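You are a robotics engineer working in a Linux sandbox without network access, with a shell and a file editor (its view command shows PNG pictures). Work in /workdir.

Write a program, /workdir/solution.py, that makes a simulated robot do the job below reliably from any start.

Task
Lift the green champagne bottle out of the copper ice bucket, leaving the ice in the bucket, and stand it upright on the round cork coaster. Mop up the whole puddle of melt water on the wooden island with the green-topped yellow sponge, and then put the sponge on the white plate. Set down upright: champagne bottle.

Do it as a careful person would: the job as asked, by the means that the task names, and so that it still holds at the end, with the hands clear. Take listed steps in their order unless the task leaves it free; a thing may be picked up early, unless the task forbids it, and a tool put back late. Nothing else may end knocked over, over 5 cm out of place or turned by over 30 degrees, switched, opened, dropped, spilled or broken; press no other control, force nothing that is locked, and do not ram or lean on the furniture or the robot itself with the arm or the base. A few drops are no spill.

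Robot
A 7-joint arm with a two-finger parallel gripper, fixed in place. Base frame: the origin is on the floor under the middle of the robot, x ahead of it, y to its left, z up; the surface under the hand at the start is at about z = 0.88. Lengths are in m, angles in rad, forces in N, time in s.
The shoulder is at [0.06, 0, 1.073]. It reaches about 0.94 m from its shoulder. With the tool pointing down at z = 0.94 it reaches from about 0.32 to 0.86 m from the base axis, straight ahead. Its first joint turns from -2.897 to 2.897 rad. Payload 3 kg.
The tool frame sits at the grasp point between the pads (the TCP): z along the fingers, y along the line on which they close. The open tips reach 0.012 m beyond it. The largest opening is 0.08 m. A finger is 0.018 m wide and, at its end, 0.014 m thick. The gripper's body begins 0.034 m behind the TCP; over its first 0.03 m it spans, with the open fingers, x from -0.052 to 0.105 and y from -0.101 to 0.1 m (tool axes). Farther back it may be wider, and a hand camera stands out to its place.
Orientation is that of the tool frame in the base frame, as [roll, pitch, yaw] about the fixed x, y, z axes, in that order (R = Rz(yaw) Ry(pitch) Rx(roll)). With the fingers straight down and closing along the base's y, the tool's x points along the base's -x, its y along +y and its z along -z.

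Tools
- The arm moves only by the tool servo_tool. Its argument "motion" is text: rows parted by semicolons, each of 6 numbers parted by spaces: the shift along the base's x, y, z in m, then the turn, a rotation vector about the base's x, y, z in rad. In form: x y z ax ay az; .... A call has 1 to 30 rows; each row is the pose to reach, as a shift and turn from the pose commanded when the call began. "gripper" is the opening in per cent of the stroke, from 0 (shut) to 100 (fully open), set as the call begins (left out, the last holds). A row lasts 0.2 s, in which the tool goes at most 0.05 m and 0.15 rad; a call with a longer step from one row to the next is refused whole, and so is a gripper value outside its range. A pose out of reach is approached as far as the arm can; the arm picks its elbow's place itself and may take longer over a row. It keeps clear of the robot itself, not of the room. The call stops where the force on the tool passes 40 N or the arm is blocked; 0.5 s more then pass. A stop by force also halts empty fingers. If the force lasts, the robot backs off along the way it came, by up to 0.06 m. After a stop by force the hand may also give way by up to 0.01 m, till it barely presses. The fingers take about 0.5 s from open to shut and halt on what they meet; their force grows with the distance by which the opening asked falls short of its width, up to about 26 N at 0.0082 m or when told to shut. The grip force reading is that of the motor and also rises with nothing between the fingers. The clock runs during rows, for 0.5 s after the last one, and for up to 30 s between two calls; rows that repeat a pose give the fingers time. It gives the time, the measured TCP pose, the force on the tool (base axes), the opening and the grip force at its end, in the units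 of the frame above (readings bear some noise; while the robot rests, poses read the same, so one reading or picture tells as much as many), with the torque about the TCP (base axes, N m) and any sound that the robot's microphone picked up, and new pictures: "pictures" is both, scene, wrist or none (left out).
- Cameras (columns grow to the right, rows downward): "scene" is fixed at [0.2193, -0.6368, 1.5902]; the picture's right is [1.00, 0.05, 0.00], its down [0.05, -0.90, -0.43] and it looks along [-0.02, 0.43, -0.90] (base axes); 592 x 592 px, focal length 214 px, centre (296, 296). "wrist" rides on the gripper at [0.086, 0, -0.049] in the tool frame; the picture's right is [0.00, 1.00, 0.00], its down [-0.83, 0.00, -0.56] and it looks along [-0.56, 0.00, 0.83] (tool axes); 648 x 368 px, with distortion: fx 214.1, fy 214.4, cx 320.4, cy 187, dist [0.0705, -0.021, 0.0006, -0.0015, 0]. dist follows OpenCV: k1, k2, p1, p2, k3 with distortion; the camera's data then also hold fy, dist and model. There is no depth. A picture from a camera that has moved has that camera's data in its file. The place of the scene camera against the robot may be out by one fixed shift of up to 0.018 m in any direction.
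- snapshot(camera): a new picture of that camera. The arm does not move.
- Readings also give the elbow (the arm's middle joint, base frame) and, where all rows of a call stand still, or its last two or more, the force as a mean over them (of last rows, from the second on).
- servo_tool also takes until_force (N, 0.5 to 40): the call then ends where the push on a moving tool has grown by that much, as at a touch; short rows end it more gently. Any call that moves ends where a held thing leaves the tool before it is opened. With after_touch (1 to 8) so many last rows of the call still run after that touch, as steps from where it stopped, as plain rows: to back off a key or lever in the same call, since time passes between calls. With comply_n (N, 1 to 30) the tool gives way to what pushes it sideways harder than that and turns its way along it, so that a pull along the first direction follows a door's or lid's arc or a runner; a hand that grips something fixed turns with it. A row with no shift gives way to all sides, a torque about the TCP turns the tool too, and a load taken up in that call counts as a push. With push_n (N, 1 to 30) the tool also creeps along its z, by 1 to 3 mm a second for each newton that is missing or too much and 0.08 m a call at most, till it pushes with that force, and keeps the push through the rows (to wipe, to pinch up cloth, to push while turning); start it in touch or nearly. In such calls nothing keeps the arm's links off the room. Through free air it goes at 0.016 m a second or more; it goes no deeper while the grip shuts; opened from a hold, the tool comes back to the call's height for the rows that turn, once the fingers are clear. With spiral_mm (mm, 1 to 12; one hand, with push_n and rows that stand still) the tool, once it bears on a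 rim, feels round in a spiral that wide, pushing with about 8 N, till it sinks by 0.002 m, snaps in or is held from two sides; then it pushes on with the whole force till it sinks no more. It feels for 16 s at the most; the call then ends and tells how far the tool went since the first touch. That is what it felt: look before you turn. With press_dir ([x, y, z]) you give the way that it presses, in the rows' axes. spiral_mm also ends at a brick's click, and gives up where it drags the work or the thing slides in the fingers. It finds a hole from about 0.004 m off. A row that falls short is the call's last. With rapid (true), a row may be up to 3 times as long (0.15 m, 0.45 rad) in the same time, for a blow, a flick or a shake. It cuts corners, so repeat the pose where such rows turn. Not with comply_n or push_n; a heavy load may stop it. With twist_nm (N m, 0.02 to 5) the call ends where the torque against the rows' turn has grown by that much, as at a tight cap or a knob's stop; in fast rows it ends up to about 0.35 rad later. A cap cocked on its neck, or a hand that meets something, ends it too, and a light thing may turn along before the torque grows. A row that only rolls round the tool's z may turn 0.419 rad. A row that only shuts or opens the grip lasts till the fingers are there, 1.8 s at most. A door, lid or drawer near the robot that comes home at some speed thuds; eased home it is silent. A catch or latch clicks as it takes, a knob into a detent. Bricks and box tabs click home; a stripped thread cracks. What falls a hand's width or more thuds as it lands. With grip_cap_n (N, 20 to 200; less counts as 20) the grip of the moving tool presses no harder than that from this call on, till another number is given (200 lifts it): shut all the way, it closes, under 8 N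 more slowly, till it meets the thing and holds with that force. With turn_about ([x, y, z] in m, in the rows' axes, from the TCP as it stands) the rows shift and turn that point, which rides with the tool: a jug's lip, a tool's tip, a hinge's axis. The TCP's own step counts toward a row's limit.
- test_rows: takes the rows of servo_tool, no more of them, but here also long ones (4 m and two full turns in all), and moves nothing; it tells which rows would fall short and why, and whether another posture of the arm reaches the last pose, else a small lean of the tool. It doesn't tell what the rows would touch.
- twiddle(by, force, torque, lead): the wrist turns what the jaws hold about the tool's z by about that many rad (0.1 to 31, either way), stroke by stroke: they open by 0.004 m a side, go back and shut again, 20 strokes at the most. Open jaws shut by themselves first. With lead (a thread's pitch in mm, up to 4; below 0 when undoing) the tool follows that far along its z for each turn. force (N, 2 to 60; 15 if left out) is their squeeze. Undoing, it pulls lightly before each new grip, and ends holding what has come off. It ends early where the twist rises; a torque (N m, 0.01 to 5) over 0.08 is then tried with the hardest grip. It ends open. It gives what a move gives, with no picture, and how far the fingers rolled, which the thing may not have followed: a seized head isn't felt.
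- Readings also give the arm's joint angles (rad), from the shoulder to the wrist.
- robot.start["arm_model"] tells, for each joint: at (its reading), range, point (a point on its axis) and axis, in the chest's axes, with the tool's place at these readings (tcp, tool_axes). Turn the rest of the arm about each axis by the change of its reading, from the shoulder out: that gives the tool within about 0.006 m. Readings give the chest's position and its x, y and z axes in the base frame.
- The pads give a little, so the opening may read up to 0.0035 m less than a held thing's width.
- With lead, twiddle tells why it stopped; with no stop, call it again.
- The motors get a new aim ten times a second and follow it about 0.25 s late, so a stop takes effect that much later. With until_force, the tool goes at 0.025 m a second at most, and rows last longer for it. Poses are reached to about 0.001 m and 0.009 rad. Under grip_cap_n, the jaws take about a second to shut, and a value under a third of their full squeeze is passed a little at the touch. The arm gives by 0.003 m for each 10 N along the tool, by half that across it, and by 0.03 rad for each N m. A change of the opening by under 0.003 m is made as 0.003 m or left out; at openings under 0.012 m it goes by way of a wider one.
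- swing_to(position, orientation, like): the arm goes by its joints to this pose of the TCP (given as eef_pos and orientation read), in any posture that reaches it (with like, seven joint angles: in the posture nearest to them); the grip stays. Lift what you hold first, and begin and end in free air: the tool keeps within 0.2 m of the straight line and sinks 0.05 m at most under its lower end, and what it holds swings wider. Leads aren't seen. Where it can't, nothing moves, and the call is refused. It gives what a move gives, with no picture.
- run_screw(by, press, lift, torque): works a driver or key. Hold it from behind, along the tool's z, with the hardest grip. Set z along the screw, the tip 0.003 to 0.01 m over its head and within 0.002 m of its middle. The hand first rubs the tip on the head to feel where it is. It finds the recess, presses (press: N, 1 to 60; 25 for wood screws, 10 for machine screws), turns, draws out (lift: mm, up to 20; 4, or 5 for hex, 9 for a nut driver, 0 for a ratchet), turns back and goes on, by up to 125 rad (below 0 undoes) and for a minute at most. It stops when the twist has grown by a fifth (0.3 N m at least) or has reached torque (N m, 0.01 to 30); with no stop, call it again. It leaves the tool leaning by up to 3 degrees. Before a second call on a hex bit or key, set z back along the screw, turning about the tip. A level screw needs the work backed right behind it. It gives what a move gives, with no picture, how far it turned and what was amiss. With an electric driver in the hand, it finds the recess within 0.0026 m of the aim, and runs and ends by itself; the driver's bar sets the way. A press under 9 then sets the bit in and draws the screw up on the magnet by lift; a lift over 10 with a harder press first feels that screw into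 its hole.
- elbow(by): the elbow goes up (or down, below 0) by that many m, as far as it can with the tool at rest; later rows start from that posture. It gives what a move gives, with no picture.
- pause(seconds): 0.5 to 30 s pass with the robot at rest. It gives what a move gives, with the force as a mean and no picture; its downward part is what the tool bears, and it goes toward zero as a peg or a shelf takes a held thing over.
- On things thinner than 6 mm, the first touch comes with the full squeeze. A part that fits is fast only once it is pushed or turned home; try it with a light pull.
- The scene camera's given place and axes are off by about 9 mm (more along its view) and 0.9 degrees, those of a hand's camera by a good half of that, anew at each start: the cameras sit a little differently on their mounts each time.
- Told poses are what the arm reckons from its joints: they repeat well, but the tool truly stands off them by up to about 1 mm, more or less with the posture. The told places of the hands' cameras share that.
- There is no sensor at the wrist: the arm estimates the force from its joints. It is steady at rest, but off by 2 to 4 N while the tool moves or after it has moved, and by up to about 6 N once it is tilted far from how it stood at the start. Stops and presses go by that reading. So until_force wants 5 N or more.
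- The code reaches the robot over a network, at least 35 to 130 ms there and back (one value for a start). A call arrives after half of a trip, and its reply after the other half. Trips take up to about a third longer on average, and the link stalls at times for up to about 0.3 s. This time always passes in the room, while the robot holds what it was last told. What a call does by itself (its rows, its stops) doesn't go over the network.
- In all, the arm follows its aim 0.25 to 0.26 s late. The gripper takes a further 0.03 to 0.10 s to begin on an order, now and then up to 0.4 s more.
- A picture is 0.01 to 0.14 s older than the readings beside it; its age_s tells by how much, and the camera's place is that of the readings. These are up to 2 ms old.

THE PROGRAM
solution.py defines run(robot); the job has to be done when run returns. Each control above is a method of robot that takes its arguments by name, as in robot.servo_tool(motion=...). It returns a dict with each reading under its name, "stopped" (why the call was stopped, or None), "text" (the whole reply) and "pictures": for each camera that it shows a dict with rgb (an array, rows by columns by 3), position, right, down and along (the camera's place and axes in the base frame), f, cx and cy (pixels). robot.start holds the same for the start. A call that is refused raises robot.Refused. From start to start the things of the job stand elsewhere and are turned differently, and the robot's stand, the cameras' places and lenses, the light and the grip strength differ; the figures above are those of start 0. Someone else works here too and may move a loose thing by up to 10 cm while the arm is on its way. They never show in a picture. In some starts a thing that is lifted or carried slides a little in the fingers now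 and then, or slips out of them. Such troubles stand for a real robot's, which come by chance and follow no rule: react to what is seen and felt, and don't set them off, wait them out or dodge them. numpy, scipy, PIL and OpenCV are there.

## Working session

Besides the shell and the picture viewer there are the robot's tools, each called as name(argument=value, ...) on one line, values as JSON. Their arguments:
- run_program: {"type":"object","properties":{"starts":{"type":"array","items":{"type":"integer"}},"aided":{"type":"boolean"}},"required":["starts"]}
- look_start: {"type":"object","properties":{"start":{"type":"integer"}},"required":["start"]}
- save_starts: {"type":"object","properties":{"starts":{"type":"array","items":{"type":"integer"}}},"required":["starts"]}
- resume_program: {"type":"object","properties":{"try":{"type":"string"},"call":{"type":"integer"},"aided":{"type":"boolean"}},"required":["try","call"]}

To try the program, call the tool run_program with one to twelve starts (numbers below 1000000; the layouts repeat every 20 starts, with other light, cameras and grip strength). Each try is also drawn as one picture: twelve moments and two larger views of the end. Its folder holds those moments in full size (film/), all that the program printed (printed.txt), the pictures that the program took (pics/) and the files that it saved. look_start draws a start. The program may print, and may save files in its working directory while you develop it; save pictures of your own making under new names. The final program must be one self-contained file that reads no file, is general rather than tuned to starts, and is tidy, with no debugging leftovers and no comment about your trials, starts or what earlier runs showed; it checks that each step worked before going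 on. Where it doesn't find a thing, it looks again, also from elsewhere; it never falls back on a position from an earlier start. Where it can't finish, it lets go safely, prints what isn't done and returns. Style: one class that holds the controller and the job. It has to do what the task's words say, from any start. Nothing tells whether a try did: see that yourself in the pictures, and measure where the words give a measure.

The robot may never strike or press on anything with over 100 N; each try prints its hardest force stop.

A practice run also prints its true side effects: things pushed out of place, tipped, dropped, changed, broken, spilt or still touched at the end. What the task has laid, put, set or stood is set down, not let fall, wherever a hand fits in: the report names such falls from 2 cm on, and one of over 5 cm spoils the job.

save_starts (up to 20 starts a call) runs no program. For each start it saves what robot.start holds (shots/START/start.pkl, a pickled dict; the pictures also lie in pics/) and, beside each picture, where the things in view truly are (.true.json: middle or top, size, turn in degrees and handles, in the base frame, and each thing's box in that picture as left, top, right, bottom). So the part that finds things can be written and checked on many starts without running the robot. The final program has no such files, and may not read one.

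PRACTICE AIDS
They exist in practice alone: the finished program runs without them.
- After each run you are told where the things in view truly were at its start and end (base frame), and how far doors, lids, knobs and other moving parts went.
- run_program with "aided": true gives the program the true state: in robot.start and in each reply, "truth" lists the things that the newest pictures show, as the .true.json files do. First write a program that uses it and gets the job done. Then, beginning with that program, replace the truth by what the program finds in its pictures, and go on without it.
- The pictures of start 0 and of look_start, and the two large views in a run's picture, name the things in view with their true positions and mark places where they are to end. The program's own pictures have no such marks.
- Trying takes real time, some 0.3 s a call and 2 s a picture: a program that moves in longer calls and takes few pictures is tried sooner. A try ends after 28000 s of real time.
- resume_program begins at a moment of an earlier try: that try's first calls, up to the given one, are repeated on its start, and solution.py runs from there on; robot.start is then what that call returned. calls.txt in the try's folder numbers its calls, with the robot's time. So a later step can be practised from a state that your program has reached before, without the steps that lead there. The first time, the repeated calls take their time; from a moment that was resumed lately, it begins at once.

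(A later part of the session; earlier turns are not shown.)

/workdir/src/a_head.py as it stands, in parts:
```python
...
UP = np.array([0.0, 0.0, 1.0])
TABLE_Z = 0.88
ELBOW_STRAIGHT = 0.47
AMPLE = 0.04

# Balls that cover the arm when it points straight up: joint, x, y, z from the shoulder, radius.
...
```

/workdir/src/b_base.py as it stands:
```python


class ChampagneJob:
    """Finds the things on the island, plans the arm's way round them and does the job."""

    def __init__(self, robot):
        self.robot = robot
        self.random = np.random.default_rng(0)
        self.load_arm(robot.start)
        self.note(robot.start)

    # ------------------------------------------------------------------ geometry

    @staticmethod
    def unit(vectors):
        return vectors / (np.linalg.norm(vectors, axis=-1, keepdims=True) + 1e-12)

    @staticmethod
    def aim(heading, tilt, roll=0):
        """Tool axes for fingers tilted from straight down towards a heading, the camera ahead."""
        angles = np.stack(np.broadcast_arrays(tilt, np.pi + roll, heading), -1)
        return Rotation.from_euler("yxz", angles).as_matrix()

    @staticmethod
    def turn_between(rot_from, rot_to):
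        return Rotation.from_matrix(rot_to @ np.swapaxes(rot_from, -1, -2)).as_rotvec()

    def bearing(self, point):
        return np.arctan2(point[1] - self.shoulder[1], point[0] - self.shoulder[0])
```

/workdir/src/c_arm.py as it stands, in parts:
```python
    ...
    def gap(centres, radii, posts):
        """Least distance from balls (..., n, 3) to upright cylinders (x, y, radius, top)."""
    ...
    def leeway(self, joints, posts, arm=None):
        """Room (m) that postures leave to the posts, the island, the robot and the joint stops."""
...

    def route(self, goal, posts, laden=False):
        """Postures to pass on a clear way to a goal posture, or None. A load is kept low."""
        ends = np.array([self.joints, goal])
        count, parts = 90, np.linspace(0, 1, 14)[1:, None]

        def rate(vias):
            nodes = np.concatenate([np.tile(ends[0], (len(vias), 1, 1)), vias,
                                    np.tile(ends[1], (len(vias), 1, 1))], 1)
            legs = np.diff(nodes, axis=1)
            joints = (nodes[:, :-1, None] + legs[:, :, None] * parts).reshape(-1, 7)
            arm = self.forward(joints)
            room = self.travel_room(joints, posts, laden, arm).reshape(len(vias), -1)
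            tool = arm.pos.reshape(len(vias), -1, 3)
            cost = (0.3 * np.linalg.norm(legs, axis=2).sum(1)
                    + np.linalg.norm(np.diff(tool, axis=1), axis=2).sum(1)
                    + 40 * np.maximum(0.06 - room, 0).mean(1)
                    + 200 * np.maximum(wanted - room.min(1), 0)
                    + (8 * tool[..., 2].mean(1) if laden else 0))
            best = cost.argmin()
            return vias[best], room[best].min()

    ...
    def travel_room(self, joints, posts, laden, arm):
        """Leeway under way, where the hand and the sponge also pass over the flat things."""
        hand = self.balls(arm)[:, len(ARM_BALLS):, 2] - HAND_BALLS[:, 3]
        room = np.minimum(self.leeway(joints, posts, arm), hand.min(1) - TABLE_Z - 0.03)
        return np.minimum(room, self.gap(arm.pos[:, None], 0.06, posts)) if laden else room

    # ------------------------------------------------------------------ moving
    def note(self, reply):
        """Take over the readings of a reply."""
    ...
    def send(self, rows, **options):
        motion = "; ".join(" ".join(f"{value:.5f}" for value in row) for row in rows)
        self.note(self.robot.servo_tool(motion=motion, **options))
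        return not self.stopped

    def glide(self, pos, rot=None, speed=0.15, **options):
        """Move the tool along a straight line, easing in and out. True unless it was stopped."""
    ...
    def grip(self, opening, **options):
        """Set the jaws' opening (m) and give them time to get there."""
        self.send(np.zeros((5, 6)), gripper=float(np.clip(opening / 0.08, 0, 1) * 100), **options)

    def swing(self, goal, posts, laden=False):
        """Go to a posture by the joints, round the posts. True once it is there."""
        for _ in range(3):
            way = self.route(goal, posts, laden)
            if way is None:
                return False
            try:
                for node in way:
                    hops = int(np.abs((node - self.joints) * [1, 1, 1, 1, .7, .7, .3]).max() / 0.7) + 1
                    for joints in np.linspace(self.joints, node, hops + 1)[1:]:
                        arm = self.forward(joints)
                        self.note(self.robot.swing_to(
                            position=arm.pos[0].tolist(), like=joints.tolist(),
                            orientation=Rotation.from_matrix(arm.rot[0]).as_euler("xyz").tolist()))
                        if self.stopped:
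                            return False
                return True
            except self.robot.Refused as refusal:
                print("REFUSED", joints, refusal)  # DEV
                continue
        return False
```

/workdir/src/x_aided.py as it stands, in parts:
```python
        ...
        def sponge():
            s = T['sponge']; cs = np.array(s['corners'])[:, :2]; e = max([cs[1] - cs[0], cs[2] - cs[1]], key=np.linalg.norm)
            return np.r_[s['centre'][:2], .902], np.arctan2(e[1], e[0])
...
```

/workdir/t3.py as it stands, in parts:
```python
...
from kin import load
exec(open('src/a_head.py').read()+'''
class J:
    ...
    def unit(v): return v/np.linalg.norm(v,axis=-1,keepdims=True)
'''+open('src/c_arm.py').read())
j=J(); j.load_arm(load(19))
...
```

```bash
cd /workdir; python - <<'E'
s=open('src/a_head.py').read()
s=s.replace("AMPLE = 0.04\n","""AMPLE, SCANT = 0.04, 0.004

OPEN = 0.08
NECK_HEIGHT, NECK_DEPTH = 0.224, 0.016
NECK_WIDTHS, NECK_HEIGHTS = (0.0242, 0.027, 0.030, 0.0322, 0.0332), (0.264, 0.255, 0.243, 0.232, 0.226)
SPONGE_HOLD, SPONGE_SQUEEZE = 0.024, 0.038
SPONGE_TILTS = (0.5, 0.6, 0.4, 0.7, 0.25, -0.3)
""")
open('src/a_head.py','w').write(s)
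s=open('src/b_base.py').read()
s=s.replace("        self.note(robot.start)\n","""        self.note(robot.start)
        self.held = None
        self.bottle = self.bucket = self.coaster = self.plate = self.sponge = self.water = None
        self.glasses = []
""")
open('src/b_base.py','w').write(s)
s=open('src/c_arm.py').read()
s=s.replace("def route(self, goal, posts, laden=False):","def route(self, goal, posts):").replace("posts, laden, ","posts, ").replace("if laden else 0","if self.held else 0")
s=s.replace("""        return np.minimum(room, self.gap(arm.pos[:, None], 0.06, posts)) if laden else room
""","""        if self.held:
            sag = np.abs(arm.rot[:, 2] @ self.aim(0, self.tilt).T) @ [0.045, 0.03, SPONGE_HOLD]
            room = np.min([room, self.gap(arm.pos[:, None], 0.055, posts),
                           arm.pos[:, 2] - sag - TABLE_Z - 0.015], 0)
        return room
""")
s=s.replace("def swing(self, goal, posts, laden=False):","def swing(self, goal, posts):").replace("self.route(goal, posts, laden)","self.route(goal, posts)")
s=s.replace("opening / 0.08","opening / OPEN")
s+='''
    def enter(self, plan, posts):
        """Swing to the first pose of a plan, provided that the plan leaves room."""
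        self.log("enter", round(plan.room, 3), np.round(getattr(plan, "choice", 0), 3), np.round(getattr(plan, "joints", 0), 2))  # DEV
        return plan.room > SCANT and self.swing(plan.joints, posts)
'''
open('src/c_arm.py','w').write(s)
E
cat > src/x_dev.py <<'E'

    # DEV-BEGIN
    def log(self, *words):
        print(*words, file=open("trace.txt", "a"))

    def trace(self, reply):
        import pickle, sys, time
        self.calls = getattr(self, "calls", -1) + 1
        names = [sys._getframe(k).f_code.co_name for k in (2, 3, 4)]
        room = f"{self.leeway(self.joints[None], self.posts(self.held != 'bottle'))[0]:.3f}" if hasattr(self, "glasses") else ""
        self.log(f"  [{self.calls}] t={reply.get('time_s')} cpu={time.process_time():.0f} {'<'.join(n for n in names if n != 'send')} p={reply['eef_pos']} F={reply['ft_force']} w={self.width} g={reply['grasp_force']} q={np.round(self.joints, 2).tolist()} room={room}".replace(", ", " "),
                 reply["stopped"] or "", {k: v for k, v in reply.items() if k not in self.robot.start and not k.startswith(("joints allow", "mean"))} or "")
        if reply.get("pictures"):
            pickle.dump(dict(reply, held=getattr(self, "held", None), why=names), open(f"r{self.calls:03d}.pkl", "wb"))
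            for thing in reply.get("truth", []):
                key = thing["name"], thing["centre"], thing.get("tilt")
                if key not in self.__dict__.setdefault("told", []) and key[0] != "foil hood":
                    self.told.append(key)
                    self.log("      truth", *key)
    # DEV-END
E
cat > src/f_job.py <<'E'

    # ------------------------------------------------------------------ looking round

    def posts(self, with_bottle=True):
        """The tall things as upright cylinders; a ring fence while they are not known."""
        if self.bottle is None or self.bucket is None:
            return [(*self.around(angle, 0.62), 0.22, TABLE_Z + 0.42) for angle in np.arange(0, 6.3, 0.3)]
        posts = [(*glass[:2], 0.036, TABLE_Z + 0.286) for glass in self.glasses]
        posts += [(*self.bucket[:2], 0.114, TABLE_Z + 0.225), (*self.bucket[:2], 0.135, TABLE_Z + 0.195)]
        x, y, foot = self.bottle
        return posts + with_bottle * [(x, y, 0.045, foot + 0.19), (x, y, 0.026, foot + 0.325)]

    def around(self, bearing, reach):
        return self.shoulder[:2] + reach * np.array([np.cos(bearing), np.sin(bearing)])

    def survey(self):
        """Picture the island from three places high above it and find the things on it."""
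        stands = [(0.6, 0.5, -1.5, 0.8), (0, 0.47, np.pi, 0.1), (-0.6, 0.5, 1.5, 0.8)]
        if np.sin(self.bearing(self.pos) - self.ahead) < 0:
            stands.reverse()
        views = []
        for side, reach, turn, tilt in stands:
            place = np.r_[self.around(self.ahead + side, reach), TABLE_Z + 0.53]

            def path_of(x, y, z, skew):
                return [(place + np.stack([x, y, z], -1), self.aim(self.ahead + side + turn + skew, tilt))]

            plan = self.plan(path_of, [(-.1, .1), (-.1, .1), (-.04, .02), (-.4, .4)], self.posts(),
                             lambda x, y, z, skew: 0.2 * np.sqrt(x * x + y * y + z * z) + 0.02 * abs(skew))
            if self.enter(plan, self.posts()):
                views.append(self.look())
        self.read(views)

    def peek(self, point, distance):
        """A close picture with a point in its upper half, clear of the fingers, or None."""
        def path_of(heading, tilt, away):
            rot = self.aim(heading, tilt)
            return [(point - rot @ [0.086, 0, -0.049] - away[..., None] * (rot @ [-0.2, 0, 0.98]), rot)]

        plan = self.plan(path_of, [(-4, 4), (-0.2, 0.7), (distance, distance + 0.2)], self.posts(),
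                         lambda heading, tilt, away: 0.15 * away + 0.01 * abs(tilt - 0.2))
        return self.look() if self.enter(plan, self.posts()) else None

    # ------------------------------------------------------------------ the bottle

    def bottle_path(self, heading, turn):
        """Poses of a level hand: before the neck, on it, lifted, over the coaster, down, away."""
        take, put = self.aim(heading, np.pi / 2), self.aim(heading + turn, np.pi / 2)
        line = np.linspace(self.bottle[:2], self.coaster[:2], 30)
        high = 0.04 + max([self.coaster[2]] + [top for x, y, radius, top in self.posts(False)
                                               if np.hypot(*(line - (x, y)).T).min() < radius + 0.07])

        def pose(rot, foot, z, back=0):
            return np.r_[foot[:2], z + NECK_HEIGHT] + (NECK_DEPTH - back) * rot[..., 2], rot

        return [pose(take, self.bottle, self.bottle[2] + 0.03, 0.1), pose(take, self.bottle, self.bottle[2]),
                pose(take, self.bottle, high), pose(put, self.coaster, high),
                pose(put, self.coaster, self.coaster[2]), pose(put, self.coaster, self.coaster[2], 0.04),
                pose(put, self.coaster, self.coaster[2] + 0.17, 0.05)]

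    def move_bottle(self):
        ahead = self.bearing(self.bottle)
        plan = self.plan(self.bottle_path, [(ahead - 2, ahead + 2), (-2, 2)], self.posts(False),
                         lambda heading, turn: 0.003 * abs(turn) + 0.002 * abs(heading - ahead))
        if not self.enter(plan, self.posts()):
            return
        self.bottle = self.find_bottle([self.look()], self.bottle)
        _, neck, lifted, over, down, back, away = self.bottle_path(*plan.choice)
        self.glide(*neck, speed=0.05)
        empty = self.force[2]
        self.grip(0)
        self.held = "bottle"
        self.look()  # DEV
        self.glide(neck[0] + 0.025 * UP, neck[1], speed=0.012)
        self.look()  # DEV
        self.glide(*lifted, speed=0.04)
        self.look()  # DEV
        self.glide(*over, speed=0.05)
        self.look("both")  # DEV
        hang = np.interp(self.width, NECK_WIDTHS, NECK_HEIGHTS) - NECK_HEIGHT
        self.glide(down[0] + (hang + 0.012) * UP, down[1], speed=0.04)
        self.look()  # DEV
        hanging = self.force[2]
        self.glide(down[0] - 0.005 * UP, down[1], speed=0.008, until_force=9)
        for _ in range(8):
            if self.force[2] - hanging > 14:
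                break
            self.glide(self.pos - 0.001 * UP, down[1])
        self.look()  # DEV
        self.grip(OPEN)
        self.held = None
        self.bottle = self.coaster.copy()
        self.glide(*back, speed=0.05)
        self.glide(*away)

    # ------------------------------------------------------------------ the sponge

    def plan_grasp(self, tilt):
        def path_of(side, skew, roll):
            rot = self.aim(self.sponge[3] + np.pi * (side > 0) + skew, tilt, roll)
            return [(self.sponge[:3] + (SPONGE_HOLD + rise) * UP, rot) for rise in (0.06, 0)]

        return self.plan(path_of, [(-1, 1), (-0.1, 0.1), (-0.12, 0.12)], self.posts(),
                         lambda side, skew, roll: 0.05 * (abs(skew) + abs(roll)))

    def plan_wipe(self, tilt):
        def path_of(heading):
            rot, flat = self.aim(heading, tilt), self.aim(heading, 0)
            local = self.water @ flat[..., :2, :2]
            low, high = local.min(-2), local.max(-2)
            sweep = np.maximum((high - low) / 2 - [0.025, 0.01], 0.008)
            spots = [np.einsum("...ij,...j->...i", flat[..., :2], (low + high) / 2 + sweep * corner)
                     + (TABLE_Z + SPONGE_HOLD - 0.002) * UP
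                     for corner in ((0, 0), (0, 1), (1, 0.8), (1, -0.8), (0, -1), (-1, -0.8), (-1, 0.8), (0, 1), (0, 0))]
            return [(spot, rot) for spot in [spots[0] + 0.06 * UP, *spots, spots[0] + 0.06 * UP]]

        return self.plan(path_of, [(-4, 4)], self.posts())

    def plan_plate(self, tilt):
        flat = self.aim(self.bearing(self.plate), 0)

        def path_of(heading, lean, roll, out, aside):
            rise = SPONGE_HOLD + 0.001 + 0.03 * (abs(lean) + abs(roll))
            spot = self.plate + np.stack([out, aside, -rise], -1) @ flat.T
            return [(spot + rise * UP, self.aim(heading, tilt + lean, roll)) for rise in (0.05, 0)]

        return self.plan(path_of, [(-4, 4), (-0.2, 0.2), (-0.25, 0.25), (-0.035, 0), (-0.02, 0.02)], self.posts(),
                         lambda heading, lean, roll, out, aside:
                         0.1 * (lean ** 2 + roll ** 2) + 7 * (out ** 2 + aside ** 2))

    def take_sponge(self, *later):
        """Grip the sponge with a tilt that also suits what is to be done with it later."""
        rooms = []
        for tilt in SPONGE_TILTS:
            rooms.append(min(plan(tilt).room for plan in (self.plan_grasp, *later)))
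            if rooms[-1] > 0.03:
                break
        self.log("rooms", np.round(rooms, 3))  # DEV
        self.tilt = SPONGE_TILTS[np.argmax(rooms)]
        for _ in range(3):
            plan = self.plan_grasp(self.tilt)
            if not self.enter(plan, self.posts()):
                return False
            before, self.sponge = self.sponge, self.find_sponge([self.look()])
            if np.linalg.norm(self.sponge[:2] - before[:2]) < 0.006:
                break
        above, spot = plan.path
        self.glide(*spot, speed=0.05)
        self.look()  # DEV
        self.grip(SPONGE_SQUEEZE)
        self.held = "sponge"
        self.glide(*above)
        self.look()
        return True

    def run(self):
        self.ahead = self.find_island()
        if self.pos[2] < TABLE_Z + 0.46:
            self.glide(np.r_[self.pos[:2], TABLE_Z + 0.47])
        self.survey()
        self.move_bottle()
        self.survey()
        if not self.take_sponge(self.plan_wipe, self.plan_plate):
            return
        middle = np.r_[self.water.mean(0), TABLE_Z]
        self.peek(middle, 0.22)
        for part in (2, 99):
            plan = self.plan_wipe(self.tilt)
            if not self.enter(plan, self.posts()):
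                return
            for pose in plan.path[1:-1][:part] + plan.path[-1:]:
                self.glide(*pose, speed=0.05)
            self.peek(middle, 0.22)
        plan = self.plan_plate(self.tilt)
        if not self.enter(plan, self.posts()):
            return
        self.look()
        self.glide(*plan.path[1], speed=0.04)
        self.grip(0.07)
        self.glide(*plan.path[0], speed=0.06)
        self.grip(OPEN)
        self.held = None
        self.look()
        self.survey()
E
cat > src/x_truth.py <<'E'

    def look(self, camera="wrist"):
        self.send(np.zeros((1, 6)), pictures=camera)
        self.T.update({x['name']: x for x in self.reply['truth']})

    def find_island(self):
        self.T = {x['name']: x for x in self.robot.start['truth']}
        b = self.T['champagne bottle']; a = np.radians(b['yaw'] - 90); R = np.array([[np.cos(a), -np.sin(a)], [np.sin(a), np.cos(a)]]); o = np.array(b['centre'][:2])
        self.w = lambda x, y: o + R @ [x, y]
        return self.bearing(self.w(.25, .28)) + self.random.normal(0, .1)

    def read(self, views):
        self.bottle = self.find_bottle(views, None); self.bucket = self.w(0, 0); self.glasses = [self.w(.031, .505), self.w(.132, .567)]
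        self.coaster = np.r_[self.T['coaster']['centre'][:2], .886]; self.plate = np.r_[self.T['side plate']['centre'][:2], .887]
        self.sponge = self.find_sponge(views)
        self.water = np.array([self.w(.16 + .045 * np.cos(a), .315 + .045 * np.sin(a)) for a in np.arange(0, 6.3, .3)])

    def find_bottle(self, views, near):
        return np.array(self.T['champagne bottle']['centre']) - .15 * UP

    def find_sponge(self, views):
        s = self.T['sponge']; cs = np.array(s['corners'])[:, :2]; e = max([cs[1] - cs[0], cs[2] - cs[1]], key=np.linalg.norm)
        return np.r_[s['centre'][:2], .88, np.arctan2(e[1], e[0])]
E
cat src/{a_head,b_base,c_arm,x_dev,x_truth,f_job,z_tail}.py > solution.py; python -c "import solution"
```

```text
(no output)
```

run_program(starts=[6,13], aided=true)

```text
start 6: the program ran to its end; ended at 197 s after 101 calls; force stops 0; side effects: none; picture: runs/016_start6/film.png
truly, at the start (base frame, m): champagne bottle middle [0.59, 0.37, 1.12], turned -180.0 degrees; coaster middle [0.346, 0.395, 0.883], turned -147.0 degrees; sponge middle [0.156, 0.582, 0.896]; side plate middle [0.164, 0.795, 0.89], turned -142.0 degrees; foil hood middle [0.589, 0.376, 1.273], turned -180.0 degrees; right bucket ring handle middle [0.472, 0.38, 1.033], turned to 0.1 degrees (shut 0.0, open 150.0); copper ice bucket middle [0.593, 0.372, 0.993], turned 176.0 degrees
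truly, at the end (base frame, m): champagne bottle middle [0.351, 0.378, 1.036], turned 172.0 degrees; coaster middle [0.346, 0.394, 0.883], turned -147.0 degrees; sponge middle [0.164, 0.785, 0.902]; side plate middle [0.164, 0.795, 0.89], turned -142.0 degrees; foil hood middle [0.351, 0.383, 1.189], turned 172.0 degrees; right bucket ring handle middle [0.472, 0.38, 1.033], turned to 0.1 degrees (shut 0.0, open 150.0); copper ice bucket middle [0.593, 0.372, 0.993], turned 176.0 degrees
truly, parts that move: right bucket ring handle turns from 0 (shut) to 150 (open) degrees: 0.1 at the start, 0.1 to 0.1 on the way, 0.1 at the end; wire cage stem turns from 0 (shut) to 90 (open) degrees: 0 at the start, 0 to 0 on the way, 0 at the end; wire cage loop turns from 0 (shut) to 1080 (open) degrees: 0 at the start, 0 to 0 on the way, 0 at the end; foil cutter jaw turns from 0 (shut) to 22 (open) degrees: -0 at the start, -0 to -0 on the way, -0 at the end
solution.py:433: UserWarning: Gimbal lock detected. Setting third angle to zero since it is not possible to uniquely determine all angles.
  if not self.enter(plan, self.posts()):
REFUSED [ 0.56264412  0.67368784  0.97590616  1.69308943  1.54031169  0.10641318
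 -0.29279273] it found no way there; nothing moved
REFUSED [ 0.56264412  0.67368784  0.97590616  1.69308943  1.54031169  0.10641318
 -0.29279273] it found no way there; nothing moved
REFUSED [ 0.56264412  0.67368784  0.97590616  1.69308943  1.54031169  0.10641318
 -0.29279273] it found no way there; nothing moved
REFUSED [0.78777555 0.49997967 0.64373958 1.76928442 1.46986368 0.42426699
 0.39491982] it found no way there; nothing moved

start 13: the program ran to its end; ended at 197 s after 98 calls; force stops 0; side effects: none; picture: runs/016_start13/film.png
truly, at the start (base frame, m): champagne bottle middle [0.59, 0.42, 1.12], turned -180.0 degrees; coaster middle [0.313, 0.442, 0.883], turned 86.0 degrees; sponge middle [0.339, 0.771, 0.896]; side plate middle [0.145, 0.908, 0.89], turned 112.0 degrees; foil hood middle [0.589, 0.426, 1.273], turned -180.0 degrees; right bucket ring handle middle [0.472, 0.43, 1.033], turned to 0.1 degrees (shut 0.0, open 150.0); ice cube middle [0.528, 0.41, 0.948], turned -79.0 degrees; copper ice bucket middle [0.593, 0.422, 0.993], turned 176.0 degrees; ice cube middle [0.551, 0.379, 0.948], turned -79.0 degrees; ice cube middle [0.537, 0.454, 0.944], turned -115.0 degrees; ice cube middle [0.591, 0.36, 0.936], turned -171.0 degrees; ice cube middle [0.627, 0.371, 0.948], turned -80.0 degrees; champagne flute middle [0.085, 0.451, 1.023], turned -180.0 degrees; ice cube middle [0.574, 0.438, 0.905], turned -143.0 degrees; ice cube middle [0.605, 0.482, 0.937], turned 170.0 degrees
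truly, at the end (base frame, m): champagne bottle middle [0.311, 0.443, 1.036], turned 143.0 degrees; coaster middle [0.313, 0.442, 0.883], turned 86.0 degrees; sponge middle [0.143, 0.883, 0.904]; side plate middle [0.145, 0.908, 0.89], turned 112.0 degrees; foil hood middle [0.313, 0.448, 1.189], turned 143.0 degrees; right bucket ring handle middle [0.472, 0.43, 1.033], turned to 0.1 degrees (shut 0.0, open 150.0)
truly, parts that move: right bucket ring handle turns from 0 (shut) to 150 (open) degrees: 0.1 at the start, 0.1 to 0.1 on the way, 0.1 at the end; foil cutter jaw turns from 0 (shut) to 22 (open) degrees: -0 at the start, -0 to -0 on the way, -0 at the end; wire cage loop turns from 0 (shut) to 1080 (open) degrees: 0 at the start, 0 to 0 on the way, 0 at the end
solution.py:433: UserWarning: Gimbal lock detected. Setting third angle to zero since it is not possible to uniquely determine all angles.
  if not self.enter(plan, self.posts()):
```

```bash
cd /workdir; grep -v "ice cube" runs/016_start6/trace.txt | sed 's/cpu=//; s/<enter//; s/move_bottle/mb/' | cut -c1-190 | sed -n 1,95p
```

```text
  [0] t=0.0 1 __init__<run<<module> p=[0.4215 0.1229 1.2674] F=[0.0 0.0 0.0] w=0.08 g=0.1 q=[0.21 -0.53 0.08 2.09 0.04 1.58 0.28] room=  
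      truth champagne bottle [0.59, 0.37, 1.12] 0
      truth coaster [0.346, 0.395, 0.883] 0
      truth sponge [0.156, 0.582, 0.896] None
      truth side plate [0.164, 0.795, 0.89] 0
      truth right bucket ring handle [0.472, 0.38, 1.033] None
      truth copper ice bucket [0.593, 0.372, 0.993] 0
  [1] t=1.6 1 glide<run p=[0.4211 0.123 1.3504] F=[0.7 0.2 -1.0] w=0.08 g=0.1 q=[0.21 -0.45 0.08 1.8 0.04 1.79 0.29] room=0.037  
enter 0.09 [-0.002 -0.009  0.004  0.005] [ 0.4  -0.05 -0.15  1.39  0.82  1.93  1.54]
  [2] t=4.3 1 swing<survey p=[0.4711 0.274 1.4144] F=[-1.9 1.0 -1.4] w=0.08 g=0.0 q=[0.35 -0.05 -0.1 1.39 0.82 1.93 1.54] room=0.090  
  [3] t=5.1 1 look<survey p=[0.471 0.2739 1.4142] F=[-2.1 1.0 -1.3] w=0.08 g=0.0 q=[0.35 -0.05 -0.1 1.39 0.82 1.93 1.54] room=0.091  
enter 0.097 [-0.003 -0.     0.002  0.032] [ 1.08  0.03  0.14  1.09 -0.01  2.12 -0.02]
  [4] t=7.2 1 swing<survey p=[0.3517 0.3816 1.3957] F=[0.5 0.4 -0.4] w=0.08 g=0.1 q=[0.57 -0.01 0.15 1.24 0.41 2.02 0.75] room=0.071  
  [5] t=9.0 1 swing<survey p=[0.2269 0.4377 1.4119] F=[2.8 0.9 0.3] w=0.08 g=0.1 q=[0.81 0.03 0.41 1.1 -0.02 2.12 -0.02] room=0.097  
  [6] t=9.8 1 look<survey p=[0.227 0.4377 1.4119] F=[2.9 0.8 0.3] w=0.08 g=0.0 q=[0.81 0.03 0.41 1.1 -0.02 2.12 -0.02] room=0.096  
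      truth champagne flute [0.085, 0.401, 1.023] 0
      truth champagne flute [0.023, 0.502, 1.023] 0
enter 0.048 [ 0.003  0.009 -0.012 -0.24 ] [ 1.11  0.64  1.79  1.15 -1.56  2.55 -1.22]
  [7] t=13.3 4 swing<survey p=[0.1563 0.4174 1.4059] F=[1.3 -0.3 0.7] w=0.08 g=0.0 q=[0.84 -0.18 0.43 1.35 0.05 2.03 -0.2] room=0.090  
  [8] t=15.2 4 swing<survey p=[0.1134 0.4523 1.3921] F=[3.8 -0.3 1.1] w=0.08 g=0.1 q=[1.04 0.35 0.97 0.88 -0.8 2.58 -0.79] room=0.072  
  [9] t=16.7 4 swing<survey p=[0.0315 0.4898 1.3726] F=[4.0 -1.0 1.2] w=0.08 g=0.1 q=[1.09 0.45 1.3 1.03 -1.12 2.53 -1.03] room=0.056  
  [10] t=18.1 4 swing<survey p=[-0.0508 0.4965 1.3983] F=[4.3 0.0 0.6] w=0.08 g=0.2 q=[1.09 0.57 1.7 1.15 -1.46 2.49 -1.23] room=0.040  
  [11] t=18.8 4 look<survey p=[-0.0509 0.4963 1.3983] F=[4.2 0.0 0.7] w=0.08 g=0.1 q=[1.09 0.57 1.7 1.14 -1.46 2.49 -1.23] room=0.040  
enter 0.033 [-1.048 -0.14 ] [ 0.59  0.86  0.89  1.14 -2.02  2.42 -1.33]
  [12] t=23.0 6 swing<mb p=[0.2619 0.5636 1.305] F=[6.0 0.7 -0.5] w=0.08 g=0.1 q=[0.86 0.69 1.24 1.13 -1.7 2.43 -1.28] room=0.109  
  [13] t=24.4 6 swing<mb p=[0.5481 0.443 1.2236] F=[3.2 1.2 -0.6] w=0.08 g=0.1 q=[0.62 0.84 0.84 1.13 -1.98 2.4 -1.32] room=0.056  
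  [14] t=25.9 6 look<mb p=[0.5481 0.4428 1.2238] F=[3.9 1.4 -0.9] w=0.08 g=0.0 q=[0.61 0.83 0.84 1.14 -1.98 2.4 -1.31] room=0.056  
  [15] t=29.1 6 glide<mb p=[0.5971 0.3566 1.1948] F=[2.4 3.0 0.6] w=0.08 g=0.0 q=[0.32 0.7 0.9 1.45 -1.85 2.28 -1.15] room=-0.015  
  [16] t=31.0 6 grip<mb p=[0.5978 0.3566 1.1944] F=[2.0 3.1 0.2] w=0.0353 g=43.0 q=[0.32 0.7 0.9 1.44 -1.84 2.28 -1.16] room=-0.016  
  [17] t=31.9 6 look<mb p=[0.5979 0.3566 1.1944] F=[2.1 3.0 0.4] w=0.0353 g=42.9 q=[0.32 0.7 0.9 1.44 -1.84 2.28 -1.16] room=0.033  
      truth champagne bottle [0.591, 0.368, 1.12] 0
      truth wire cage stem [0.573, 0.367, 1.258] None
      truth wire cage loop [0.573, 0.367, 1.269] None
      truth champagne cork [0.591, 0.367, 1.269] 0
      truth wire cork cage [0.591, 0.367, 1.273] 0
      truth fringed hand towel [0.543, 0.612, 0.893] None
  [18] t=35.8 6 glide<mb p=[0.5982 0.3552 1.2193] F=[4.8 0.5 -17.8] w=0.0341 g=37.6 q=[0.33 0.67 0.88 1.43 -1.86 2.27 -1.2] room=0.058  
  [19] t=36.6 6 look<mb p=[0.5983 0.3553 1.2192] F=[4.9 0.6 -18.2] w=0.0341 g=38.3 q=[0.33 0.67 0.88 1.43 -1.86 2.27 -1.2] room=0.058  
      truth champagne bottle [0.593, 0.365, 1.142] 3
      truth wire cage stem [0.57, 0.37, 1.28] None
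      truth wire cage loop [0.57, 0.371, 1.29] None
      truth champagne cork [0.588, 0.371, 1.291] 3
      truth wire cork cage [0.588, 0.371, 1.295] 3
  [20] t=41.3 6 glide<mb p=[0.5979 0.3571 1.3686] F=[4.5 0.2 -17.2] w=0.0341 g=38.0 q=[0.44 0.6 0.82 1.15 -1.98 2.22 -1.55] room=0.112  
  [21] t=42.1 6 look<mb p=[0.5979 0.357 1.3687] F=[4.4 0.3 -17.3] w=0.0341 g=37.9 q=[0.44 0.6 0.82 1.15 -1.98 2.22 -1.55] room=0.112  
      truth champagne bottle [0.592, 0.368, 1.292] 2
      truth wire cage stem [0.57, 0.372, 1.43] None
      truth wire cage loop [0.57, 0.372, 1.44] None
      truth champagne cork [0.588, 0.372, 1.441] 2
      truth wire cork cage [0.588, 0.372, 1.445] 2
  [22] t=48.0 6 glide<mb p=[0.352 0.3796 1.3697] F=[5.3 -0.4 -17.8] w=0.0332 g=41.4 q=[0.56 0.42 1.02 1.42 -1.73 2.75 -1.35] room=0.066  
  [23] t=48.8 6 look<mb p=[0.3521 0.3797 1.3696] F=[5.3 -0.3 -17.8] w=0.0332 g=41.6 q=[0.56 0.42 1.02 1.42 -1.73 2.75 -1.35] room=0.066  
      truth champagne bottle [0.348, 0.389, 1.286] 4
      truth wire cage stem [0.326, 0.4, 1.424] None
      truth champagne cork [0.344, 0.399, 1.435] 4
      truth wire cage loop [0.326, 0.401, 1.434] None
      truth wire cork cage [0.344, 0.399, 1.439] 4
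  [24] t=55.4 6 glide<mb p=[0.3518 0.3796 1.1467] F=[4.9 0.8 -15.3] w=0.0329 g=41.5 q=[0.48 0.66 1.07 1.66 -1.25 2.69 -0.58] room=0.032  
  [25] t=56.9 6 glide<mb p=[0.3517 0.3803 1.1237] F=[4.8 1.1 -16.1] w=0.0329 g=41.8 q=[0.49 0.69 1.05 1.67 -1.23 2.67 -0.53] room=0.031  
  [26] t=57.8 6 look<mb p=[0.3518 0.3803 1.1238] F=[5.0 1.3 -16.2] w=0.0329 g=41.3 q=[0.49 0.69 1.05 1.67 -1.23 2.67 -0.53] room=0.031  
      truth champagne bottle [0.348, 0.389, 1.041] 4
      truth wire cage stem [0.325, 0.401, 1.178] None
      truth champagne cork [0.344, 0.399, 1.189] 4
      truth wire cage loop [0.325, 0.401, 1.188] None
      truth wire cork cage [0.344, 0.399, 1.193] 4
      truth foil cutter [0.202, 0.41, 0.886] 0
      truth foil cutter jaw [0.188, 0.384, 0.886] None
  [27] t=59.5 6 glide<mb p=[0.352 0.3795 1.1215] F=[5.5 1.1 -11.7] w=0.0329 g=41.9 q=[0.49 0.7 1.04 1.67 -1.23 2.66 -0.52] room=0.031 stopped in row 6: the force on the tool changed by as mu
  [28] t=60.6 6 glide<mb p=[0.352 0.3796 1.1215] F=[5.5 1.1 -12.0] w=0.0329 g=41.9 q=[0.49 0.7 1.04 1.67 -1.23 2.66 -0.52] room=0.031  
  [29] t=61.8 6 glide<mb p=[0.3518 0.3794 1.1214] F=[5.8 0.1 -2.9] w=0.0329 g=41.7 q=[0.49 0.7 1.04 1.67 -1.22 2.66 -0.52] room=0.030  
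  [30] t=63.0 6 glide<mb p=[0.352 0.3795 1.1214] F=[5.2 1.3 -0.2] w=0.0329 g=42.3 q=[0.49 0.7 1.04 1.66 -1.22 2.67 -0.52] room=0.033  
  [31] t=63.7 6 look<mb p=[0.352 0.3795 1.1214] F=[5.2 1.3 0.1] w=0.0329 g=41.3 q=[0.49 0.7 1.04 1.66 -1.22 2.67 -0.52] room=0.033  
      truth champagne bottle [0.348, 0.389, 1.038] 4
      truth wire cage stem [0.326, 0.4, 1.176] None
      truth champagne cork [0.344, 0.398, 1.186] 4
      truth wire cage loop [0.326, 0.401, 1.186] None
      truth wire cork cage [0.344, 0.399, 1.191] 4
  [32] t=66.3 6 grip<mb p=[0.3523 0.3794 1.1211] F=[4.8 0.8 -0.5] w=0.08 g=0.1 q=[0.49 0.7 1.04 1.66 -1.22 2.67 -0.52] room=0.033  
  [33] t=68.2 6 glide<mb p=[0.3363 0.4178 1.1077] F=[5.7 -1.3 -1.6] w=0.08 g=0.0 q=[0.64 0.8 0.97 1.52 -1.26 2.72 -0.54] room=0.014  
  [34] t=71.2 6 glide<mb p=[0.334 0.4274 1.279] F=[4.8 0.2 -1.0] w=0.08 g=0.1 q=[0.74 0.6 0.94 1.36 -1.6 2.8 -1.09] room=0.058  
enter 0.09 [ 0.004 -0.001 -0.003 -0.001] [ 0.6  -0.04 -0.32  1.4   0.81  1.9   1.55]
  [35] t=73.7 8 swing<survey p=[0.3239 0.4238 1.3035] F=[4.3 -0.3 -2.0] w=0.08 g=0.1 q=[0.81 0.53 0.84 1.27 -1.46 2.74 -1.04] room=0.067  
  [36] t=75.1 8 swing<survey p=[0.3306 0.3931 1.3629] F=[5.4 0.1 -1.0] w=0.08 g=0.1 q=[0.75 0.2 0.69 1.26 -1.01 2.38 -0.92] room=0.121  
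  [37] t=77.5 8 swing<survey p=[0.3882 0.3405 1.2988] F=[0.9 1.7 -0.4] w=0.08 g=0.0 q=[0.56 0.09 0.31 1.33 -0.11 2.14 0.32] room=0.063  
  [38] t=79.9 8 swing<survey p=[0.4771 0.2813 1.4063] F=[-3.0 2.3 -0.9] w=0.08 g=0.0 q=[0.24 -0.04 0.02 1.4 0.82 1.91 1.54] room=0.090  
  [39] t=80.6 8 look<survey p=[0.4768 0.2816 1.4063] F=[-3.0 2.3 -0.9] w=0.08 g=0.1 q=[0.24 -0.04 0.02 1.4 0.82 1.91 1.54] room=0.091  
      truth champagne bottle [0.351, 0.378, 1.036] 0
      truth coaster [0.346, 0.394, 0.883] 0
enter 0.115 [-0.005 -0.009 -0.001  0.005] [ 0.94 -0.02  0.26  1.17  0.01  2.09 -0.01]
  [40] t=83.8 8 swing<survey p=[0.2241 0.4289 1.4086] F=[1.4 0.3 0.5] w=0.08 g=0.0 q=[0.7 -0.03 0.49 1.17 0.01 2.09 -0.01] room=0.115  
  [41] t=84.5 8 look<survey p=[0.2244 0.4288 1.4087] F=[1.1 0.5 0.4] w=0.08 g=0.1 q=[0.7 -0.03 0.49 1.17 0.01 2.09 -0.01] room=0.115  
enter 0.039 [-0.009  0.011  0.006 -0.132] [ 1.15  0.67  1.85  1.13 -1.68  2.55 -1.34]
  [42] t=86.6 8 swing<survey p=[0.0662 0.4989 1.3465] F=[4.2 -1.3 1.1] w=0.08 g=0.1 q=[0.94 0.3 1.13 1.16 -0.81 2.3 -0.69] room=0.088  
  [43] t=88.4 8 swing<survey p=[-0.0623 0.498 1.4159] F=[3.8 0.2 0.0] w=0.08 g=0.1 q=[1.12 0.6 1.77 1.13 -1.56 2.49 -1.33] room=0.033  
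  [44] t=89.2 8 look<survey p=[-0.0622 0.4978 1.4162] F=[3.5 0.1 0.0] w=0.08 g=0.1 q=[1.12 0.6 1.77 1.13 -1.56 2.49 -1.33] room=0.032  
```

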